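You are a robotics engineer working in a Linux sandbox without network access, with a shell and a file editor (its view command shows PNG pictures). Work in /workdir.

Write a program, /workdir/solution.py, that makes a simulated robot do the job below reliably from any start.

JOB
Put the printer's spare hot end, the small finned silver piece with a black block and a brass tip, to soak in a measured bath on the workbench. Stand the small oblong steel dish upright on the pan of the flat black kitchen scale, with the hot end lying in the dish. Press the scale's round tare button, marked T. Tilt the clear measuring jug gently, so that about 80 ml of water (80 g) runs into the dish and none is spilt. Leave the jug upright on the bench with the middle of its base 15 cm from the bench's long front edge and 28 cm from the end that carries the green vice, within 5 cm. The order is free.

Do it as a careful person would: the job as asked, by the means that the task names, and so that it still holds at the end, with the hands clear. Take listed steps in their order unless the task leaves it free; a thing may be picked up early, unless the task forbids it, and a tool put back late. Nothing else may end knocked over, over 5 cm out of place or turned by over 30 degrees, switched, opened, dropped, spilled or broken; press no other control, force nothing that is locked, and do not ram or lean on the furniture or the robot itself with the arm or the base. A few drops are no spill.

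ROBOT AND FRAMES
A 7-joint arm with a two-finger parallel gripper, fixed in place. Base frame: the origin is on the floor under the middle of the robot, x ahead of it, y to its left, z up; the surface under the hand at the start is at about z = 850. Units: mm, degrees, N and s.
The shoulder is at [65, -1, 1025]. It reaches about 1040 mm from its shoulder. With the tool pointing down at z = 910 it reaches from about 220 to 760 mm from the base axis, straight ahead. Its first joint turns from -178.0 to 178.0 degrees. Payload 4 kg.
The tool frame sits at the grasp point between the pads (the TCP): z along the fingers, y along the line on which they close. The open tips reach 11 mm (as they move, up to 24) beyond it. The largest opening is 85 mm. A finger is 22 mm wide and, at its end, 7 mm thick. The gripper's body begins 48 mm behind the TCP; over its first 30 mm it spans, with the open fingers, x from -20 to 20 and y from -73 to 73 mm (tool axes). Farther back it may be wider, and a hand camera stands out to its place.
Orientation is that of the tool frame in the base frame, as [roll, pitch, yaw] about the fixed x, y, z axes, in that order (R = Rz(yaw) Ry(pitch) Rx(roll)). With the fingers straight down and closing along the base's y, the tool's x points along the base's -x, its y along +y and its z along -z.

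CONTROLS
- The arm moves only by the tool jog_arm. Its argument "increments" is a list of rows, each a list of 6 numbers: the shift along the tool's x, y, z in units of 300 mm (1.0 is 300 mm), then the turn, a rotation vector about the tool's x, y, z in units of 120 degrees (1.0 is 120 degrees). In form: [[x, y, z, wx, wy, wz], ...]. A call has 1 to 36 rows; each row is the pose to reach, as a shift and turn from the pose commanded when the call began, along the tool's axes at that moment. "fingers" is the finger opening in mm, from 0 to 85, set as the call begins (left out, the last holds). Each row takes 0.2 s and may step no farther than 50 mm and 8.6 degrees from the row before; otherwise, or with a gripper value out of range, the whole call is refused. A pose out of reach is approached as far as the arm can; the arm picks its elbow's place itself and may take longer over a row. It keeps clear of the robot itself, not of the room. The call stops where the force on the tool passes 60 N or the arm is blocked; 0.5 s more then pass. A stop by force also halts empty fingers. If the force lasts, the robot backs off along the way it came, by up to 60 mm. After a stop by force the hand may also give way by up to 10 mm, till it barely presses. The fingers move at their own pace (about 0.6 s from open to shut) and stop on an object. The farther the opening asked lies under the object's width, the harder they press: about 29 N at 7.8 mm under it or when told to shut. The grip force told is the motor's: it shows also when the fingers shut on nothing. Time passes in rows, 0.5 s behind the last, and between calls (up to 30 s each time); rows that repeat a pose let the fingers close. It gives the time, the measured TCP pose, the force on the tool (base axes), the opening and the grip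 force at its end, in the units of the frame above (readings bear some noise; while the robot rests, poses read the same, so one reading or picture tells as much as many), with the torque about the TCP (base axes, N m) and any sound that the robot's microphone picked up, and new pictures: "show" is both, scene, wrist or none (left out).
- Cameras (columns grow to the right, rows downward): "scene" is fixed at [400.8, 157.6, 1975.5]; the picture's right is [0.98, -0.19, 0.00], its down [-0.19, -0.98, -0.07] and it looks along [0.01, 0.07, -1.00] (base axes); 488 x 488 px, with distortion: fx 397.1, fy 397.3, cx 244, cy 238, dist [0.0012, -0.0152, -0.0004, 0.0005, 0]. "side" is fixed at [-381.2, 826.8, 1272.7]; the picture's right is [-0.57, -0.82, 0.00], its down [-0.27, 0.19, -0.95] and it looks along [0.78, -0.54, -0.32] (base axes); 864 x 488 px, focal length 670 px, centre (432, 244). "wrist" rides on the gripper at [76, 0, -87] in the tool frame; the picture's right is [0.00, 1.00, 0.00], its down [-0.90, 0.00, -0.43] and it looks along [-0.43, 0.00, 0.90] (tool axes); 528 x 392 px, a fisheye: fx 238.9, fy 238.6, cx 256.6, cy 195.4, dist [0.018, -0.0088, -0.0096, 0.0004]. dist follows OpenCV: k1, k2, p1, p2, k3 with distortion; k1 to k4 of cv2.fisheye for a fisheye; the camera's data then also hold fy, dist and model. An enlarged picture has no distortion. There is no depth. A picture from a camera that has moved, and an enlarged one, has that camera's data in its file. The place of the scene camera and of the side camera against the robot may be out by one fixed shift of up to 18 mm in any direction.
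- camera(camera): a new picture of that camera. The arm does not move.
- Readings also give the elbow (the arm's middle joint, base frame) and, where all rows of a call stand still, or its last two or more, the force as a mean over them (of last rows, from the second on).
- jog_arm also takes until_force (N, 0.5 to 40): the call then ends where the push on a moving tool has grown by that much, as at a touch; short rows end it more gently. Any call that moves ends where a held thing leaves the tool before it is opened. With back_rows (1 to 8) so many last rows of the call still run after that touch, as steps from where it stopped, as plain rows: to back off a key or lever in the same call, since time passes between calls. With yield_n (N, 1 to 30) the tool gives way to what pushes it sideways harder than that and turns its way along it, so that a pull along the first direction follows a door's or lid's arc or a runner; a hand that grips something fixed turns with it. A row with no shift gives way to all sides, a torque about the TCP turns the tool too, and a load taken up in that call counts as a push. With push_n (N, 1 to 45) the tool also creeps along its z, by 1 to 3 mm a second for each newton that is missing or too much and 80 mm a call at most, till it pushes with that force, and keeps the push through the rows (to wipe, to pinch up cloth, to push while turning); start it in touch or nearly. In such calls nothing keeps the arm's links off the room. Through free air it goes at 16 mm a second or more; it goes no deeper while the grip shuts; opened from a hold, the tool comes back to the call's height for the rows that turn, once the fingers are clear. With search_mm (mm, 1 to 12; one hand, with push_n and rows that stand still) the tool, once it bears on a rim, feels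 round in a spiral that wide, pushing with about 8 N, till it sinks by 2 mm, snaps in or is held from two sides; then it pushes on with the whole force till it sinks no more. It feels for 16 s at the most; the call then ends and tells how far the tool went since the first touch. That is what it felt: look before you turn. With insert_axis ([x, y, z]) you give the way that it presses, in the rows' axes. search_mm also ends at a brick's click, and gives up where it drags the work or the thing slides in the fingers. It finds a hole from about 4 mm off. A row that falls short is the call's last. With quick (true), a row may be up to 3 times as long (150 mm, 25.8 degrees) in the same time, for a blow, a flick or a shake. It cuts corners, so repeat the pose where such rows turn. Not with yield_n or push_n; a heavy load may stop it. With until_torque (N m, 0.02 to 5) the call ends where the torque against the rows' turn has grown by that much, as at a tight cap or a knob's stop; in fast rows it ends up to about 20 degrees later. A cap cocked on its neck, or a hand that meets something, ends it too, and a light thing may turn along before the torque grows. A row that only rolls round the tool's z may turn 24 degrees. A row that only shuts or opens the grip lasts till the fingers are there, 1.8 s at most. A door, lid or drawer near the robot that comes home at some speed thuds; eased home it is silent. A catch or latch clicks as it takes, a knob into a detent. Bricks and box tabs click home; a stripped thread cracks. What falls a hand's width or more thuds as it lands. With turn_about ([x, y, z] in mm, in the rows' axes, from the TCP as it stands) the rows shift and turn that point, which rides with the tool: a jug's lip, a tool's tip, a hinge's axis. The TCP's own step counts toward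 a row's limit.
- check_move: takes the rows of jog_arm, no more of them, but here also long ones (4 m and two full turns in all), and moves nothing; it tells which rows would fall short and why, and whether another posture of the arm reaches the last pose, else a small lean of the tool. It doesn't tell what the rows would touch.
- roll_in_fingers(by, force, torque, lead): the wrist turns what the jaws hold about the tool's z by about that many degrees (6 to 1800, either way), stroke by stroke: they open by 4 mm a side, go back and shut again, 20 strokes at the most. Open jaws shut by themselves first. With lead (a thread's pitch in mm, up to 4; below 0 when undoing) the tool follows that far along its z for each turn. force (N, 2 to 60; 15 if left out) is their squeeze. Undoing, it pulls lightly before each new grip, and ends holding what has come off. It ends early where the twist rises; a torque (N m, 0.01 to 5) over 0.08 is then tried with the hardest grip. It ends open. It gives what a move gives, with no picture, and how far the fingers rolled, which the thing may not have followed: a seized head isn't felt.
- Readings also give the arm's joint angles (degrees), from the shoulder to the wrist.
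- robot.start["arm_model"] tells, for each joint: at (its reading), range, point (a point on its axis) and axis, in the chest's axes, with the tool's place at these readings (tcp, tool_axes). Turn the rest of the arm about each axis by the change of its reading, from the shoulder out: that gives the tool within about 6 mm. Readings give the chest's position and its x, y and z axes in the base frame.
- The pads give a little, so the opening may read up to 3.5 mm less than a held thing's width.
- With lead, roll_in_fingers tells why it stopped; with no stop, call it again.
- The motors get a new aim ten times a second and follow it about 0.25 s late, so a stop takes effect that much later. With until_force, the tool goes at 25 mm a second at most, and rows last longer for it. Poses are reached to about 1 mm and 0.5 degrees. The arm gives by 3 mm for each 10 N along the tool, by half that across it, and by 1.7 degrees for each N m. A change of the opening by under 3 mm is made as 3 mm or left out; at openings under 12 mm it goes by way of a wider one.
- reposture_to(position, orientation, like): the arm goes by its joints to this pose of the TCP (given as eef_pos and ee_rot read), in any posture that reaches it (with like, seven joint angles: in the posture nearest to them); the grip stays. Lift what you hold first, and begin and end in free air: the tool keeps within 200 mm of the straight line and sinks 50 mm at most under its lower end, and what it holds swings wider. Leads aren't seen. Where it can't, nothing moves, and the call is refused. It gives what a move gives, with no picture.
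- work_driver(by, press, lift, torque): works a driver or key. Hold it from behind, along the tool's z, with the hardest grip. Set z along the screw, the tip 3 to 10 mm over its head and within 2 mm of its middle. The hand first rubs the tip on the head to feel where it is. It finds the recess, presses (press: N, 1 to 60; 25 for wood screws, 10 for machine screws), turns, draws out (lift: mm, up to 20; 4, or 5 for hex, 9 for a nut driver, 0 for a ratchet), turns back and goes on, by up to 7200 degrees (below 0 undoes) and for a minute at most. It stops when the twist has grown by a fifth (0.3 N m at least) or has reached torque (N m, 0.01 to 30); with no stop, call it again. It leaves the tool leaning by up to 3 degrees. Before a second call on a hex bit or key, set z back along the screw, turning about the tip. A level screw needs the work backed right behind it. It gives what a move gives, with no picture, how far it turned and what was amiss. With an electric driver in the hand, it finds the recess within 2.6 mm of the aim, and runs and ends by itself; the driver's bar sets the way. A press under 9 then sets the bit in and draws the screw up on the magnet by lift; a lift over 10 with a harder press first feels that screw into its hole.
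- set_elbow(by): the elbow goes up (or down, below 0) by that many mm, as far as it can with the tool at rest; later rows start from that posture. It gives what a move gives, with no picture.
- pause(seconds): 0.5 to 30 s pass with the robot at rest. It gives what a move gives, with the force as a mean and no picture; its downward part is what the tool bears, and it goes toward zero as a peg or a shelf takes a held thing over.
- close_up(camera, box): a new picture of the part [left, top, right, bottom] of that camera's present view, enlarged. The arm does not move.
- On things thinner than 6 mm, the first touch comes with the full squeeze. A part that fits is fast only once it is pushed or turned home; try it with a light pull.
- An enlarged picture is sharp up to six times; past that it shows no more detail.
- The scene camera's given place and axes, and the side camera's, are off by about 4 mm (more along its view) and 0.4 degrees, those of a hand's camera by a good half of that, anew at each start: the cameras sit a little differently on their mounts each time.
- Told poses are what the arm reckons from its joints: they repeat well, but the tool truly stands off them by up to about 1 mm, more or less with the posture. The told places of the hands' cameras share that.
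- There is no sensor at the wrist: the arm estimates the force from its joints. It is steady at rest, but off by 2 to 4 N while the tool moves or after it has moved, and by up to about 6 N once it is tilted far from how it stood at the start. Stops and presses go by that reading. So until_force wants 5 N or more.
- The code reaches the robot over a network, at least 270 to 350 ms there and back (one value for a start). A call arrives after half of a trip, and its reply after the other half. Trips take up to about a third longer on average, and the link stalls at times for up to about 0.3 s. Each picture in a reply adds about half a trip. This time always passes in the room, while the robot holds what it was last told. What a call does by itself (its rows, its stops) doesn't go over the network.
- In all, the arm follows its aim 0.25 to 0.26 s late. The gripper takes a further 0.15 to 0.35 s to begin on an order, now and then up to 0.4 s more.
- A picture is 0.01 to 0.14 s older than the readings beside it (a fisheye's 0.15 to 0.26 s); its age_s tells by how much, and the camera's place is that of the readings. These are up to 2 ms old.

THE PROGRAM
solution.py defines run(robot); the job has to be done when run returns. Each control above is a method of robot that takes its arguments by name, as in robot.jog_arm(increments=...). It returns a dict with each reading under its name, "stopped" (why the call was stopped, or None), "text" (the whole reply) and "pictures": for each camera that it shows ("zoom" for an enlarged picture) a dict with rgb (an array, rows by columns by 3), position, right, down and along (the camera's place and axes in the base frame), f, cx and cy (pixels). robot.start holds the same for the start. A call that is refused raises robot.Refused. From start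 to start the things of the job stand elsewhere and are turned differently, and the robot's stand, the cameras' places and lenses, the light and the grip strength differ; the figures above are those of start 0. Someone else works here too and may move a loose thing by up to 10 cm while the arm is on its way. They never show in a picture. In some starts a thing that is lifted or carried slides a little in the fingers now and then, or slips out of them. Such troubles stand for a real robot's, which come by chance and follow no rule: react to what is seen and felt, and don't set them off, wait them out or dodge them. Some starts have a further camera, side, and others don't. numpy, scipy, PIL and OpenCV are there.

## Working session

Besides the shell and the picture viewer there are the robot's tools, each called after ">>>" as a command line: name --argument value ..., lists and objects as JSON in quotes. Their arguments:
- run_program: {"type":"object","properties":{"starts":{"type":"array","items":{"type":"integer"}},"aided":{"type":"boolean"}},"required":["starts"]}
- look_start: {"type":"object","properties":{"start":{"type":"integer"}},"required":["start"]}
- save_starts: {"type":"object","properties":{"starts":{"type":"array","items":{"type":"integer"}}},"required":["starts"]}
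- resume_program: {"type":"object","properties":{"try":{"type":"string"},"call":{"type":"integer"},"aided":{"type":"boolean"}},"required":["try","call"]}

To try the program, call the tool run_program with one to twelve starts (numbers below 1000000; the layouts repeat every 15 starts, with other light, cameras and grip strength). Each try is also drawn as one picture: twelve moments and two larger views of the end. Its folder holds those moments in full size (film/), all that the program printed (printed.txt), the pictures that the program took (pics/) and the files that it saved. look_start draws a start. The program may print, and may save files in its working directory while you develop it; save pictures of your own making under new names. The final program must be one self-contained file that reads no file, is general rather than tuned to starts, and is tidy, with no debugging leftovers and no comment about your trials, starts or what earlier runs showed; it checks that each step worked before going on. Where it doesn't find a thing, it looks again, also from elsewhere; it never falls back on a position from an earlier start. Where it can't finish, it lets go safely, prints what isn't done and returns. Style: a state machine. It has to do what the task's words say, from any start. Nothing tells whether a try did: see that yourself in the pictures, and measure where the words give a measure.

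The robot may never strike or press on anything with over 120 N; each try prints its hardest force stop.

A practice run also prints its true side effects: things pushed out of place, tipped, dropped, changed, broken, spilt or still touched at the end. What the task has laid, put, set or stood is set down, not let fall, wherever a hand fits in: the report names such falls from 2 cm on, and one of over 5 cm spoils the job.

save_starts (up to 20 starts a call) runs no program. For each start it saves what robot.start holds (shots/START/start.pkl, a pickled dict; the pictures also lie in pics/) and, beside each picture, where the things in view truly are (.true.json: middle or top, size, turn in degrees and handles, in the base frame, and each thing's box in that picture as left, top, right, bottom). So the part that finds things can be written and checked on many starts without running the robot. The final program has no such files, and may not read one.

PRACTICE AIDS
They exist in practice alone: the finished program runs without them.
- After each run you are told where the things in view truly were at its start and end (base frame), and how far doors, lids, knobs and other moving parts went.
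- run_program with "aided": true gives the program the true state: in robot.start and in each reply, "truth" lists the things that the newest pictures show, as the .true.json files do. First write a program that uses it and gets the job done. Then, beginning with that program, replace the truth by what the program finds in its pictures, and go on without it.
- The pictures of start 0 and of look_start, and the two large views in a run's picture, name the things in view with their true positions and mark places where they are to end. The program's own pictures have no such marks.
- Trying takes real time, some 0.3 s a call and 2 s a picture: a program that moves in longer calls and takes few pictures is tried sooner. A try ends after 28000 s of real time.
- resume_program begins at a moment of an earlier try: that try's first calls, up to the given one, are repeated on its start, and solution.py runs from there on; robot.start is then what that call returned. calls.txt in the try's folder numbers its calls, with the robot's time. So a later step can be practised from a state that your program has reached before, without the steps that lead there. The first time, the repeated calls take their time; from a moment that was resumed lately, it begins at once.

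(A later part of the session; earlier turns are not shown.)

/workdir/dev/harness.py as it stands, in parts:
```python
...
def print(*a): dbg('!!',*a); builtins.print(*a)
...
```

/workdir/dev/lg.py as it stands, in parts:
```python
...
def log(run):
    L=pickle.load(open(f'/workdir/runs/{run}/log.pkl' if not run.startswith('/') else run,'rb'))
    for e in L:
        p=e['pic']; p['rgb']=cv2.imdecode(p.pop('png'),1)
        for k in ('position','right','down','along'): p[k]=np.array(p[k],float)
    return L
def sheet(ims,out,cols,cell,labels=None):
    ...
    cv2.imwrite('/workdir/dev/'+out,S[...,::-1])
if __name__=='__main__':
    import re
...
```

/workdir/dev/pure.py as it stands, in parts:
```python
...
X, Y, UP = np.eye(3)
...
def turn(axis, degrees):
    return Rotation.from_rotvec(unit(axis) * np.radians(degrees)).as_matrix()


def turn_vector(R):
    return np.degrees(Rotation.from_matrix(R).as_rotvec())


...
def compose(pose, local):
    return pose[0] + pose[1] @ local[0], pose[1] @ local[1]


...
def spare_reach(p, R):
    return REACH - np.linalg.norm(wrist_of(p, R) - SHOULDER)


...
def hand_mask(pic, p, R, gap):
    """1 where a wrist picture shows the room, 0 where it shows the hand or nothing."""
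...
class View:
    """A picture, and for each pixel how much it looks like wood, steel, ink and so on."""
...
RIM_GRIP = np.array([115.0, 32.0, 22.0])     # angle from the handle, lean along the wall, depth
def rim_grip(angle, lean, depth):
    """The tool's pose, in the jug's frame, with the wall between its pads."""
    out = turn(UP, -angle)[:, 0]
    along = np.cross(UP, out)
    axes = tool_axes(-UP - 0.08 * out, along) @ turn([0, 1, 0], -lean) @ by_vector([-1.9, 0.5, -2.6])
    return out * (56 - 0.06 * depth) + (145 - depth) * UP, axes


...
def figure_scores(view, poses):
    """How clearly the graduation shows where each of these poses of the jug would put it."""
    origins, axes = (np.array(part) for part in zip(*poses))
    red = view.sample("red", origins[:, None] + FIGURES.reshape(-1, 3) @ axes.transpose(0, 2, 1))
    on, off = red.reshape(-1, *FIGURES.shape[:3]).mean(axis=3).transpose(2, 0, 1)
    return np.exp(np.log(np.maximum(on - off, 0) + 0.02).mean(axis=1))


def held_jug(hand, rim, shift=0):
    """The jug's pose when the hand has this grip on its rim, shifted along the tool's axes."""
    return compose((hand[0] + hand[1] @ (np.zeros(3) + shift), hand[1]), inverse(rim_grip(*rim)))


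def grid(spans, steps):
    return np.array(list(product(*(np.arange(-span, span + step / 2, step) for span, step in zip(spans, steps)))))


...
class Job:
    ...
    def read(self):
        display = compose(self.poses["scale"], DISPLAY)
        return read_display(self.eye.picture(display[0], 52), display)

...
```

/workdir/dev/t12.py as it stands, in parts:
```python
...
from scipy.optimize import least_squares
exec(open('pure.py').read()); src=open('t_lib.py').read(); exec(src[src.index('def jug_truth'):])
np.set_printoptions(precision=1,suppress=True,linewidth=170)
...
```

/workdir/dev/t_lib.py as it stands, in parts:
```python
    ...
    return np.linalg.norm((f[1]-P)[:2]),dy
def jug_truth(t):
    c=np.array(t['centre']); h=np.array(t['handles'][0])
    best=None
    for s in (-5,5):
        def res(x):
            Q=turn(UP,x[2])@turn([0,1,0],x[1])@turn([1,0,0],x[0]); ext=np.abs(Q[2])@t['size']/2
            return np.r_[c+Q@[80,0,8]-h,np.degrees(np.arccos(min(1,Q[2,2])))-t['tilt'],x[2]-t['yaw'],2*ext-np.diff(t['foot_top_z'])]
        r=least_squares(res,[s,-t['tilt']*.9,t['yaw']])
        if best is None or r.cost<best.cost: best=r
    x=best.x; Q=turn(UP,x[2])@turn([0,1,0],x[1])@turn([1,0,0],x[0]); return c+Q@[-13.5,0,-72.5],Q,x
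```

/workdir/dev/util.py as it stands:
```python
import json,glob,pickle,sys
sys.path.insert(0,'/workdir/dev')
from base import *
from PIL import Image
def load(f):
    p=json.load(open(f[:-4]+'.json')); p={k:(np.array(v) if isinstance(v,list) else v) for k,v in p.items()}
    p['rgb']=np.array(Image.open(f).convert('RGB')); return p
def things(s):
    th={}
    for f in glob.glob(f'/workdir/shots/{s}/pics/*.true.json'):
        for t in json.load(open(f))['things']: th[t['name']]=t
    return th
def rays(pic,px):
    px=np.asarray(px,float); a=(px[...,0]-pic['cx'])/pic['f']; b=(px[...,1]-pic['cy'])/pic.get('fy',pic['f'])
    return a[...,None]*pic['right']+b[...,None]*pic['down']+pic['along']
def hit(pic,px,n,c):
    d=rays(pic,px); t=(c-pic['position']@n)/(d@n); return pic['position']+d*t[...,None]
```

View /workdir/runs/027_start44/film.png

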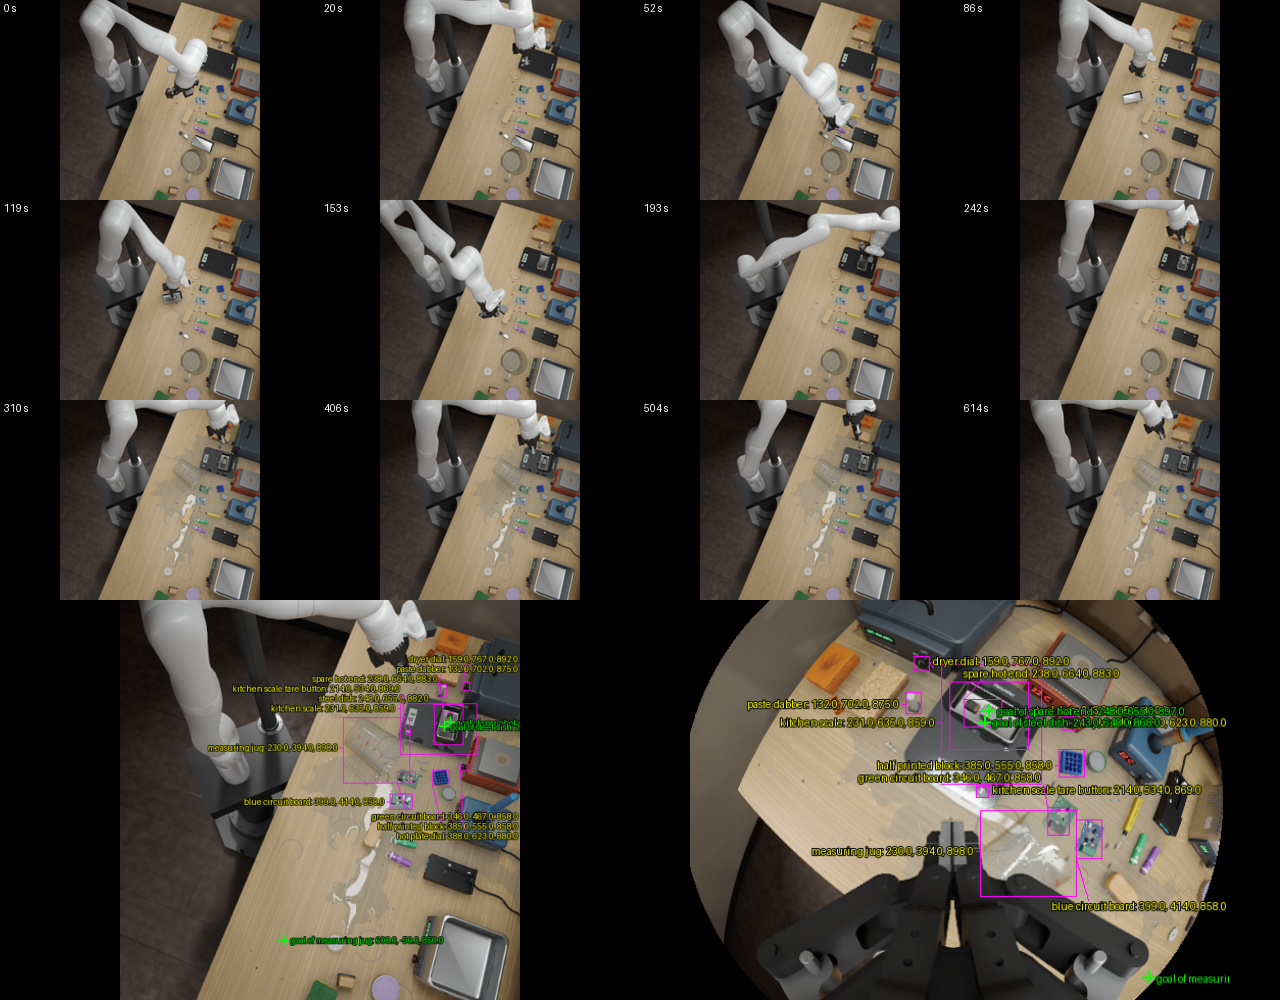

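```bash
cd /workdir/dev; python3 - <<'EOF'
from lg import *
L=log('027_start44'); A=[L[i] for i in (41,43,44,46)]
L=log('027_start34'); B=[L[i] for i in (45,46,49,55)]
L=log('027_start39'); C=[L[i] for i in (28,29,30,34)]
sheet([e['pic']['rgb'] for e in A+B+C],'m0.png',4,330,[e['tag'] for e in A+B+C])
for e in B[:1]+C[:1]: print(e['truth'].get('spare hot end'))
EOF
```

```text
{'name': 'spare hot end', 'centre': [268.0, 368.0, 861.0], 'size': [62.0, 22.0, 22.0], 'yaw': -67.0, 'tilt': 180, 'foot_top_z': [850.0, 872.0]}
{'name': 'spare hot end', 'centre': [485.0, 169.0, 861.0], 'size': [62.0, 22.0, 22.0], 'yaw': 95.0, 'tilt': 180, 'foot_top_z': [850.0, 872.0]}
```

View /workdir/dev/m0.png

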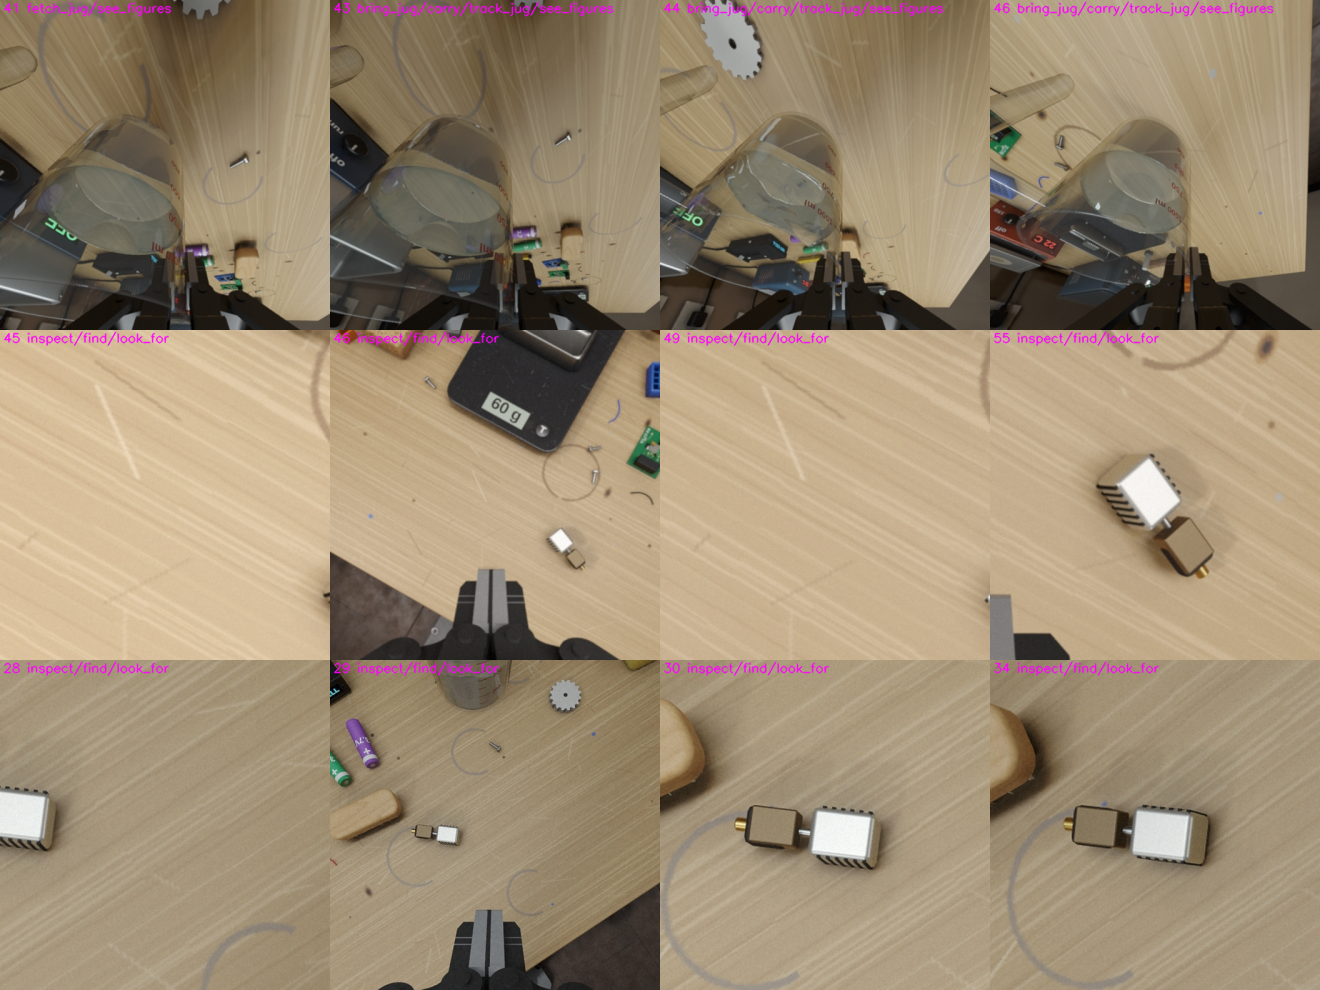

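```bash
cd /workdir/runs; for r in 34 39 44; do echo "--- $r"; grep -n -B3 -A4 -m2 "(out of reach)" 027_start$r/out.txt | cut -c1-170; done; grep -E "^== " 027_start2/out.txt | head -14 | cut -c1-130; cd ../dev; python3 - <<'EOF'
from lg import *
L=log('027_start2'); p=None
for e in L[:46]:
    t=e['truth'].get('measuring jug')
    if t and (t['centre'],t['yaw'])!=p: p=(t['centre'],t['yaw']); print(e['tag'],p)
EOF
```

```text
--- 34
81-    #53 look_for locate hot end 0.25 [144.5 402.9 850. ] 73 off 64 err [ -80.4 -100. ] 140
82-    #55 look_for locate hot end 0.28 [244.3 372.  850. ] -115 off 20 err [-13.  -20.2] -48
83-    #56 look_for locate hot end 0.53 [240.3 564.6 868. ] 43 off 4 err [-191.8   51.3] 110
84:!! inspect: the hand did not get where it was sent (out of reach)
85-== recover t=314 cpu=41 [ -40.4  379.5 1152.1] gap 0.0 q [  41.   33. -113.   91.   46.   90.  -45.]
86-== inspect t=314 cpu=41 [ -40.4  379.5 1152.1] gap 0.0 q [  41.   33. -113.   91.   46.   90.  -45.]
87-    #57 look_for locate scale 0.87 [299.5 632.  850. ] -45 off 1 err [-1.8  2.5] 0
88-    #58 look_for locate dish 0.91 [318.  656.1 868. ] -45 off 0 err [ 3.  -2.9] 0
--
95-    #67 look_for locate hot end 0.23 [144.5 402.9 850. ] 79 off 64 err [ -80.4 -100. ] 146
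96-    #69 look_for locate hot end 0.28 [243.  368.5 850. ] -111 off 23 err [-10.3 -22.8] -44
97-    #70 look_for locate hot end 0.53 [239.6 565.3 868. ] 43 off 4 err [-192.7   51. ] 110
98:!! inspect: the hand did not get where it was sent (out of reach)
99-== recover t=352 cpu=50 [ -41.   379.5 1151.4] gap 0.0 q [  41.   32. -112.   91.   46.   90.  -45.]
100-== inspect t=352 cpu=50 [ -41.   379.5 1151.4] gap 0.0 q [  41.   32. -112.   91.   46.   90.  -45.]
101-    #71 look_for locate scale 0.87 [298.3 632.  850. ] -45 off 1 err [-2.6  1.6] 0
102-    #72 look_for locate dish 0.91 [318.  655.1 868. ] -45 off 1 err [ 2.3 -2.2] 0
--- 39
50-    #36 look_for locate hot end 0.24 [482.2 125.6 850. ] -85 off 36 err [-43.    6.5] -180
51-    #38 look_for locate hot end 0.29 [501.6 157.8 850. ] 3 off 26 err [-12.6 -15.6] -92
52-    #39 look_for locate hot end 0.42 [328.3 -34.2 850. ] -83 off 46 err [-188.8  173.8] -178
53:!! inspect: the hand did not get where it was sent (out of reach)
54-== recover t=242 cpu=32 [ -18.3  375.3 1155.1] gap 0.0 q [164.  -9.  54.  94.  10.  74.  -9.]
55-== inspect t=242 cpu=32 [ -18.3  375.3 1155.1] gap 0.0 q [164.  -9.  54.  94.  10.  74.  -9.]
56:!! inspect: the hand did not get where it was sent (out of reach)
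57-== recover t=244 cpu=32 [  44.2  416.9 1152.5] gap 0.0 q [174.  -2.  81.  90.   2.  73.   2.]
58-== inspect t=244 cpu=32 [  44.2  416.9 1152.5] gap 0.0 q [174.  -2.  81.  90.   2.  73.   2.]
59-!! inspect: the hand did not get where it was sent (out of reach)
60-== recover t=245 cpu=32 [  44.1  417.  1152.5] gap 0.0 q [174.  -3.  81.  90.   2.  72.   2.]
--- 44
97-    #61 look_for locate jug 0.34 [259.6 626.1 850. ] -24 off 52 err [-184.3  124.9] 40
98-    #63 look_for locate jug 0.36 [380.  667.7 850. ] -10 off 35 err [-171.2  251.6] 54
99-    #64 look_for locate jug 0.41 [242.4 647.7 850. ] -178 off 49 err [-211.2  118.5] -114
100:!! fetch jug: the hand did not get where it was sent (out of reach)
101-== recover t=342 cpu=49 [ -61.3  370.6 1154.1] gap 0.0 q [  54.   46. -124.   90.   57.  105.  -55.]
102-== inspect t=342 cpu=49 [ -61.3  370.6 1154.1] gap 0.0 q [  54.   46. -124.   90.   57.  105.  -55.]
103-    #65 look_for locate scale 0.73 [231.3 635.4 850. ] -43 off 0 err [-0.   0.5] -1
104-    #66 look_for locate dish 0.88 [249.2 655.8 868. ] -43 off 1 err [0.3 1.4] -1
--
115-    #78 look_for locate jug 0.34 [258.  625.3 850. ] -24 off 52 err [-184.3  123.1] 42
116-    #80 look_for locate jug 0.36 [389.6 674.1 850. ] -16 off 21 err [-172.9  263. ] 50
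117-    #81 look_for locate jug 0.39 [242.8 648.1 850. ] -180 off 50 err [-211.4  119. ] -114
118:!! fetch jug: the hand did not get where it was sent (out of reach)
119-== recover t=385 cpu=60 [ -59.5  374.5 1153.8] gap 0.0 q [  53.   45. -122.   90.   56.  104.  -54.]
120-== inspect t=385 cpu=60 [ -59.5  374.5 1153.8] gap 0.0 q [  53.   45. -122.   90.   56.  104.  -54.]
121-    #82 look_for locate scale 0.72 [231.3 636.6 850. ] -42 off 1 err [-0.8  1.4] 0
122-    #83 look_for locate dish 0.88 [249.2 656.8 868. ] 137 off 1 err [-0.3  2.1] -1
== survey t=0 cpu=1 [ 394.7  235.4 1124.9] gap 85.2 q [ 32.  13.  -3.  77.   1.  90. 144.]
== inspect t=26 cpu=4 [  17.1  491.6 1153. ] gap 0.0 q [ 65.  16. -41.  75.  13.  76. -10.]
== fetch_dish t=59 cpu=14 [ 519.3  208.3 1138.9] gap 0.0 q [30.  6.  6. 89. -1. 57.  1.]
== set_dish t=80 cpu=16 [675.3 328.9 925.9] gap 2.9 q [29. 66.  6. 15. -6. 98. 15.]
== recover t=88 cpu=16 [150.2 440.3 926.5] gap 0.0 q [ 63.  28. -23.  95.  12.  59.  39.]
== inspect t=90 cpu=16 [ 150.   439.7 1075.2] gap 0.0 q [ 62.  21. -25.  77.   9.  84.  42.]
== fetch_dish t=104 cpu=19 [ 528.2  205.4 1136.5] gap 0.0 q [35.  8. 14. 88. -4. 58.  4.]
== set_dish t=128 cpu=21 [200.7 390.4 927.6] gap 2.9 q [ 60.  22. -13. 102.   6.  56.  42.]
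== inspect t=143 cpu=21 [296.6 633.5 957.4] gap 22.1 q [ 67.  60. -14.  25.  12.  95.  62.]
== fetch_hot_end t=156 cpu=23 [ 528.8  204.8 1136.1] gap 0.0 q [31.  8. 10. 88. -3. 58.  3.]
== lay_hot_end t=177 cpu=24 [625.7 254.6 926.9] gap 22.1 q [ 32.  62.  13.  28.  -1. 103.  -1.]
== recover t=185 cpu=24 [214.1 417.  927.2] gap 0.0 q [ 71.  25.  13. 100. -20.  57. -81.]
== inspect t=187 cpu=24 [ 214.5  417.3 1074.5] gap 0.0 q [ 72.  17.  14.  82. -16.  81. -89.]
== fetch_hot_end t=199 cpu=27 [ 171.2  343.6 1137.2] gap 0.0 q [ 65. -13.  -5. 107.  -3.  58.   4.]
0 __init__/__init__ ([757.0, 191.0, 922.0], -45.0)
28 inspect/find/look_for ([752.0, 187.0, 922.0], -33.0)
```

```bash
cd /workdir/dev; cat > t15.py <<'EOF'
from lg import log
import sys,re,glob,pickle,os
from scipy.optimize import least_squares
exec(open('pure.py').read()); src=open('t_lib.py').read(); exec(src[src.index('def jug_truth'):])
np.set_printoptions(precision=0,suppress=True,linewidth=170)
def cases(pats):
  for d in sorted(sum([glob.glob('/workdir/runs/'+a+'*') for a in pats],[])):
    r=d.split('/')[-1]; L=log(r); t=open(d+'/out.txt').read(); last=RIM_GRIP
    sh={int(n):np.array(eval(s)) for n,s in re.findall(r'#(\d+) figures \S+\n    track_jug \(array\(.*?\), array\((.*?)\)',t)}
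    for n,e in enumerate(L):
        tr=e['truth'].get('measuring jug')
        if 'figures' not in e['tag'] or not tr: continue
        o,Q,x=jug_truth(tr); h,G=Q.T@(e['p']-o),Q.T@e['R']
        f=least_squares(lambda c:np.r_[rim_grip(*c)[0]-h,2*turn_vector(G.T@rim_grip(*c)[1])],RIM_GRIP)
        if n in sh and np.abs(f.fun).max()<20: yield r,n,e,f.x,sh[n],last
        last=f.x if n in sh else RIM_GRIP
if __name__=='__main__':
  for r,n,e,true,shift,last in cases(sys.argv[1:]):
    v=View(e['pic'],e['tint'],hand_mask(e['pic'],e['p'],e['R'],e['gap']))
    rims=np.array([last[0],last[1],0])+grid((12,16,34),(3,2,2))
    s=figure_scores(v,[held_jug((e['p'],e['R']),q,shift) for q in rims]); ok=np.abs(rims[:,2]-true[2])<9; k=s.argmax()
    if s[~ok].max()>0.85*s[ok].max() or true[2]<12: print(r,n,'true',true,'best',rims[k],'right %.2f wrong %.2f'%(s[ok].max(),s[~ok].max()),rims[~ok][s[~ok].argmax()][2],'gap',e['gap'])
    else: print('.',end='')
EOF
time python3 t15.py 021 022 027 | cut -c1-150
python3 - <<'EOF'
exec(open('/workdir/dev/pure.py').read())
for yaw in (-60,-45,-32,-20):
  j=(np.array([745.1,198.5,850]),turn(UP,yaw))
  print(yaw,[[int(spare_reach(*compose(j,rim_grip(a,l,22)))) for a in (95,105,115,125,135)] for l in (20,26,32,38)])
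EOF
```

```text
..........021_start2 53 true [124.  32.   5.] best [121.  32.   6.] right 0.57 wrong 0.25 34.0 gap 5.5
021_start2 54 true [125.  29.   3.] best [121.  32.   8.] right 0.40 wrong 0.31 34.0 gap 5.5
021_start2 55 true [124.  32.   4.] best [122.  31.   6.] right 0.45 wrong 0.34 34.0 gap 5.5
021_start2 57 true [124.  31.   4.] best [121.  32.   6.] right 0.22 wrong 0.17 34.0 gap 5.5
021_start2 58 true [124.  31.   4.] best [121.  31.   6.] right 0.26 wrong 0.16 34.0 gap 5.5
021_start2 59 true [124.  30.   4.] best [121.  31.   8.] right 0.24 wrong 0.16 34.0 gap 5.5
021_start2 60 true [125.  30.   6.] best [121.  30.   6.] right 0.25 wrong 0.17 34.0 gap 5.5
021_start2 61 true [125.  30.   6.] best [122.  30.   6.] right 0.26 wrong 0.17 34.0 gap 5.5
021_start2 62 true [125.  30.   4.] best [125.  30.   8.] right 0.23 wrong 0.17 34.0 gap 5.5
021_start2 63 true [124.  30.   4.] best [122.  30.   8.] right 0.24 wrong 0.18 34.0 gap 5.5
021_start2 64 true [125.  30.   4.] best [121.  30.   6.] right 0.25 wrong 0.17 34.0 gap 5.5
........021_start22 89 true [122.  17.   8.] best [119.  17.  10.] right 0.20 wrong 0.12 34.0 gap 4.8
................021_start3 67 true [119.  22.  11.] best [121.  21.  16.] right 0.24 wrong 0.14 32.0 gap 5.6
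...022_start20 75 true [119.  26.   8.] best [118.  24.   8.] right 0.26 wrong 0.20 34.0 gap 5.2
........022_start25 67 true [124.  30.   5.] best [118.  31.   4.] right 0.29 wrong 0.26 32.0 gap 6.1
......027_start22 21 true [122.  32.   5.] best [118.  32.   6.] right 0.36 wrong 0.20 34.0 gap 6.3
027_start22 22 true [122.  32.   5.] best [116.  32.   6.] right 0.40 wrong 0.21 34.0 gap 6.3
027_start22 23 true [121.  32.   5.] best [119.  32.   8.] right 0.38 wrong 0.18 34.0 gap 6.3
027_start22 24 true [121.  32.   6.] best [118.  32.  10.] right 0.44 wrong 0.24 34.0 gap 6.3
....................027_start25 59 true [118.  30.  11.] best [113.  35.  10.] right 0.42 wrong 0.19 -16.0 gap 7.2
027_start25 60 true [118.  30.  11.] best [112.  34.  10.] right 0.40 wrong 0.18 -16.0 gap 7.2
027_start25 61 true [118.  30.  11.] best [112.  34.  10.] right 0.39 wrong 0.19 -18.0 gap 7.2
027_start25 62 true [118.  30.  10.] best [112.  34.  10.] right 0.32 wrong 0.14 -16.0 gap 7.2
027_start25 63 true [118.  31.  10.] best [112.  34.   8.] right 0.24 wrong 0.14 -16.0 gap 7.2
027_start25 64 true [118.  31.  11.] best [112.  35.  10.] right 0.29 wrong 0.15 -16.0 gap 7.2
..027_start25 76 true [122.  31.   5.] best [114.  36.  10.] right 0.33 wrong 0.14 -18.0 gap 6.8
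027_start25 77 true [122.  33.  10.] best [110.  37.   8.] right 0.34 wrong 0.17 -18.0 gap 6.8
027_start25 78 true [123.  34.   3.] best [116.  35.   4.] right 0.48 wrong 0.29 32.0 gap 6.1
027_start25 79 true [123.  34.   4.] best [117.  34.   4.] right 0.44 wrong 0.26 32.0 gap 6.5
027_start25 80 true [123.  33.   3.] best [117.  34.   4.] right 0.48 wrong 0.26 32.0 gap 6.1
027_start25 81 true [123.  33.   3.] best [117.  35.   6.] right 0.36 wrong 0.20 32.0 gap 6.1
027_start25 82 true [123.  33.   4.] best [117.  35.   6.] right 0.30 wrong 0.28 32.0 gap 6.1
027_start25 83 true [125.  32.  -3.] best [120.  35.  24.] right 0.24 wrong 0.24 24.0 gap 6.5
.....027_start25 97 true [119.  31.  11.] best [113.  34.  14.] right 0.50 wrong 0.19 -12.0 gap 6.8
...027_start25 156 true [123.  23.   4.] best [117.  24.   6.] right 0.28 wrong 0.20 34.0 gap 5.0
027_start25 157 true [123.  22.   4.] best [120.  23.   6.] right 0.22 wrong 0.17 34.0 gap 5.8
027_start25 158 true [124.  22.   2.] best [120.  22.   4.] right 0.29 wrong 0.16 32.0 gap 4.7
...............................027_start36 86 true [124.  22.  17.] best [123.  24.  28.] right 0.11 wrong 0.42 28.0 gap 7.6
027_start36 96 true [125.  22.  16.] best [124.  22.  28.] right 0.09 wrong 0.38 28.0 gap 8.4
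................................027_start44 44 true [123.  30.  -7.] best [120.  29.  -2.] right 0.29 wrong 0.26 26.0 gap 4.8
027_start44 45 true [123.  28. -10.] best [123.  30.   0.] right 0.21 wrong 0.22 0.0 gap 4.8
027_start44 46 true [123.  30.  -6.] best [123.  30.   0.] right 0.30 wrong 0.19 26.0 gap 4.4
-60 [[23, 42, 59, 74, 86], [17, 41, 63, 84, 101], [10, 39, 67, 93, 116], [4, 37, 70, 101, 129]]
-45 [[-6, 13, 33, 51, 67], [-19, 4, 29, 52, 74], [-32, -3, 25, 53, 80], [-44, -12, 20, 53, 86]]
-32 [[-33, -12, 7, 27, 46], [-50, -27, -2, 22, 45], [-67, -40, -12, 16, 45], [-84, -54, -22, 10, 44]]
-20 [[-56, -36, -16, 3, 23], [-77, -55, -31, -7, 17], [-97, -73, -46, -18, 10], [-116, -89, -60, -28, 4]]
real	2m28.798s
user	2m27.219s
sys	0m1.915s
```

```bash
cd /workdir/dev; ls; wc -l p_*.py; cat build.sh; cat p_geo.py p_arm.py
```

```text
base.py
build.sh
e1.py
e10.py
e11.py
e12.py
e13.py
e14.py
e15.py
e16.py
e17.py
e18.py
e19.py
e2.py
e20.py
e21.py
e3.py
e4.py
e5.py
e6.py
e7.py
e8.py
e9.py
e_head.py
e_head2.py
glyphs.txt
harness.py
j1.py
j2.py
k1.py
k2.py
kin.py
lg.py
ls_truth.py
m0.png
m1.png
mk_glyphs.py
mont.py
o1.txt
o2.txt
p_arm.py
p_arm_old.py
p_bench.py
p_geo.py
p_geo_old.py
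p_job.py
p_job_v1.py
p_jug.py
p_jug_old.py
p_ocr.py
p_ocr_old.py
p_see.py
p_see_old.py
pr.sh
pure.py
s1.py
s2.py
s3.py
s4.py
s5.py
s6.py
s7.py
summ.py
t1.py
t10.py
t11.py
t12.py
t13.py
t14.py
t15.py
t2.py
t3.py
t4.py
t5.py
t6.py
t7.py
t8.py
t9.py
t_coarse.py
t_lay.py
t_lib.py
t_mask.py
t_mean.py
t_ocr.py
t_ocr2.py
trk.py
util.py
v1.py
v2.py
v3.py
v4.py
v5.py
v6.py
   117 p_arm.py
   109 p_arm_old.py
    54 p_bench.py
   117 p_geo.py
    76 p_geo_old.py
   605 p_job.py
   593 p_job_v1.py
    48 p_jug.py
    32 p_jug_old.py
    62 p_ocr.py
    64 p_ocr_old.py
   212 p_see.py
   191 p_see_old.py
  2280 total
#!/bin/bash
cd /workdir/dev; cat p_geo.py p_arm.py p_see.py p_bench.py p_ocr.py p_jug.py p_job.py > pure.py
if [ "$1" = pure ]; then cp pure.py ../solution.py; else cat pure.py harness.py "$@" > ../solution.py; fi
python3 -m pyflakes pure.py 2>/dev/null; python3 -c "import ast;ast.parse(open('/workdir/solution.py').read())"; wc -l ../solution.py
"""Stands the dish on the scale, lays the hot end in it, tares, pours 80 g of water and parks the jug."""
from collections import Counter
from itertools import product

import cv2
import numpy as np
from scipy import ndimage
from scipy.spatial.transform import Rotation

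# Lengths are in mm and angles in degrees. A thing's pose is (origin, axes).
BENCH_Z = 850.0
CLEAR_Z = BENCH_Z + 225                      # the empty hand travels at this height or above
X, Y, UP = np.eye(3)
SHOULDER = np.array([65.0, 0.0, 1025.0])
REACH = 732.0                                # of the wrist, from the shoulder
TIP = 24.0                                   # fingertips beyond the TCP
CAMERA_AT = np.array([76.0, 0.0, -87.0])     # wrist camera, tool frame
CAMERA_LEAN = 25.6


class Trouble(Exception):
    """A step did not work; the text says what was seen or felt."""


# ---------------------------------------------------------------- geometry

def unit(v):
    return np.asarray(v, float) / np.linalg.norm(v)


def flat(v):
    return np.array([v[0], v[1], 0.0])


def at_height(p, z):
    return np.array([p[0], p[1], z])


def turn(axis, degrees):
    return Rotation.from_rotvec(unit(axis) * np.radians(degrees)).as_matrix()


def turn_vector(R):
    return np.degrees(Rotation.from_matrix(R).as_rotvec())


def by_vector(degrees):
    return Rotation.from_rotvec(np.radians(degrees)).as_matrix()


def bearing(v):
    return np.degrees(np.arctan2(v[1], v[0]))


def wrap(degrees):
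    return (degrees + 180) % 360 - 180


def tool_axes(z, x):
    z = unit(z)
    x = unit(x - z * (x @ z))
    return np.column_stack([x, np.cross(z, x), z])


def compose(pose, local):
    return pose[0] + pose[1] @ local[0], pose[1] @ local[1]


def inverse(pose):
    return -pose[0] @ pose[1], pose[1].T


def point_of(pose, point):
    return pose[0] + pose[1] @ point


def raised(pose, by):
    return pose[0] + by * UP, pose[1]


def upright(pose):
    return pose[0], turn(UP, bearing(pose[1][:, 0]))


def close_to(pose, other, half_x, half_y, degrees=180):
    """Whether 'other' stands within these bounds of a pose, along the pose's axes."""
    (x, y, _), axes = compose(inverse(pose), other)
    return abs(x) <= half_x and abs(y) <= half_y and abs(bearing(axes[:, 0])) <= degrees


def facing_like(pose, other):
    """Of a pose and its half turn, the one that faces more like 'other'."""
    return pose if pose[1][:, 0] @ other[1][:, 0] > 0 else (pose[0], pose[1] @ turn(UP, 180))


def off_axis(points, pose, first=0, last=0):
    """Level distances of points from a stretch of a pose's x axis."""
    x, y, _ = ((points - pose[0]) @ pose[1]).T
    return np.hypot(x - np.clip(x, first, last), y)


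def project(pic, points):
    """Pixel places of base-frame points in a picture."""
    d = np.asarray(points, float) - pic["position"]
    x, y, z = d @ pic["right"], d @ pic["down"], d @ pic["along"]
    k = pic.get("dist")
    if pic.get("model") == "fisheye":
        r = np.hypot(x, y) + 1e-9
        t = np.minimum(np.arctan2(r, z), 1.4)
        s = t * np.polyval([k[3], k[2], k[1], k[0], 1], t * t) / r
        a, b = x * s, y * s
    else:
        a, b = x / np.maximum(z, 1), y / np.maximum(z, 1)
        if k is not None:
            s = np.polyval([k[4], k[1], k[0], 1], np.minimum(a * a + b * b, 1.5))
            a, b = a * s, b * s
    return np.stack([pic["cx"] + pic["f"] * a, pic["cy"] + pic.get("fy", pic["f"]) * b], -1)


# --------------------------------------------------------------------- arm

def wrist_of(p, R):
    return p - 310 * R[:, 2]


def wrist_twist(p, R):
    """How far the camera side of the hand is turned from facing outward."""
    return wrap(bearing(np.cross(UP, R[:, 1])) - bearing(wrist_of(p, R) - SHOULDER))


def spare_reach(p, R):
    return REACH - np.linalg.norm(wrist_of(p, R) - SHOULDER)


def within_reach(p, R, spare=14):
    """The place p, drawn in level towards the robot as far as the arm needs."""
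    d = wrist_of(p, R) - SHOULDER
    excess = np.hypot(d[0], d[1]) - np.sqrt(max((REACH - spare) ** 2 - d[2] ** 2, 0))
    return p - unit(flat(d)) * max(excess, 0)


def eased(steps):
    """Shares of a way of so many full steps that starts and ends softly."""
    t = np.linspace(0, 1, int(1.5 * steps) + 2)[1:]
    return t * t * (3 - 2 * t)


def view_pose(camera, target, top):
    """The tool pose that puts the wrist camera at 'camera', aimed at 'target'."""
    R = tool_axes(target - camera, top) @ turn([0, 1, 0], CAMERA_LEAN)
    return within_reach(camera - R @ CAMERA_AT, R), R


class Arm:
    """Moves the tool through poses given in the base frame."""

    def __init__(self, robot):
        self.robot = robot
        self.note(robot.start)

    def note(self, reply):
        self.reply = reply
        self.p = np.array(reply["eef_pos"], float)
        self.R = Rotation.from_euler("xyz", reply["ee_rot"], degrees=True).as_matrix()
        self.gap = reply["finger_gap"]
        self.joints = reply["joint angles"]
        self.stopped = reply.get("stopped")

    def follow(self, poses, start=None, **options):
        """Runs through the poses; False if the arm was stopped on the way."""
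        for i in range(0, len(poses), 36):
            p0, R0 = start or (self.p, self.R)
            rows = [np.r_[R0.T @ (p - p0) / 300, turn_vector(R0.T @ R) / 120].tolist()
                    for p, R in poses[i:i + 36]]
            self.note(self.robot.jog_arm(increments=rows, **options))
            start = poses[i:i + 36][-1]
            if self.stopped or np.linalg.norm(start[0] - self.p) > 12:
                return False
        return True

    def path(self, p, R, step, spin, berth):
        """An eased line that keeps the wrist 'berth' off the shoulder and the last joint off its stop."""
        first, last = (flat(wrist_of(*pose) - SHOULDER) for pose in ((self.p, self.R), (p, R)))
        twist = self.joints[6] + wrap(wrist_twist(self.p, self.R) - self.joints[6])
        yaw = wrap(bearing(last) - bearing(first)) + wrist_twist(p, R) - twist
        rest = turn_vector(self.R.T @ turn(UP, -yaw) @ R)
        need = max(np.linalg.norm(p - self.p) / step, (abs(yaw) + np.linalg.norm(rest)) / spin)
        spares = np.clip([spare_reach(self.p, self.R), spare_reach(p, R)], 0, 14)
        poses = []
        for s in eased(need):
            here, axes = self.p + (p - self.p) * s, turn(UP, yaw * s) @ self.R @ by_vector(rest * s)
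            out = flat(wrist_of(here, axes) - SHOULDER)
            least = min(berth, np.linalg.norm(first) * (1 - s) + np.linalg.norm(last) * s)
            here = here + unit(out) * max(0, least - np.linalg.norm(out))
            poses.append((here if s == 1 else within_reach(here, axes, spares @ [1 - s, s]), axes))
        longest = np.linalg.norm(np.diff([self.p] + [q for q, _ in poses], axis=0), axis=1).max()
        return poses if longest < 49 else self.path(p, R, step * 0.8, spin * 0.8, berth)

    def move(self, p, R=None, step=45, spin=8, berth=400, **options):
        """A free move, which has to arrive."""
        if not self.follow(self.path(p, self.R if R is None else R, step, spin, berth), **options):
            raise Trouble("the hand did not get where it was sent (%s)" % (self.stopped or "out of reach"))

    def feel(self, p, force=7, step=2.5):
        """A slow straight move that ends at a touch; True if it touched."""
        n = int(np.linalg.norm(p - self.p) / step) + 1
        poses = [(self.p + (p - self.p) * s, self.R) for s in np.arange(1, n + 1) / n]
        return not self.follow(poses, until_force=force)

    def fingers(self, opening):
        self.note(self.robot.jog_arm(increments=[[0] * 6] * 5, fingers=opening))

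    def rise(self):
        if self.p[2] < CLEAR_Z - 5:
            self.move(within_reach(at_height(self.p, CLEAR_Z), self.R))

    def travel(self, p, R, opening):
        """Goes to a pose by way of the clear height, and feels its way down from there."""
        self.rise()
        self.move(within_reach(at_height(p, max(CLEAR_Z, p[2])), R), R, fingers=opening)
        if abs(self.joints[2]) > 25:
            self.note(self.robot.set_elbow(by=300))
        if p[2] < CLEAR_Z and self.feel(p, 8, 5):
            raise Trouble("the hand met something on its way down")

    def unfold(self, p, R):
        """Goes to a pose in free air and takes up the plain elbow-up posture there."""
        like = [bearing(wrist_of(p, R) - SHOULDER), 15, 0, 75, 0, 70, wrist_twist(p, R)]
        try:
            self.note(self.robot.reposture_to(
                position=p.tolist(), like=[float(q) for q in like],
                orientation=Rotation.from_matrix(R).as_euler("xyz", degrees=True).tolist()))
        except self.robot.Refused:
            self.move(p, R)
```

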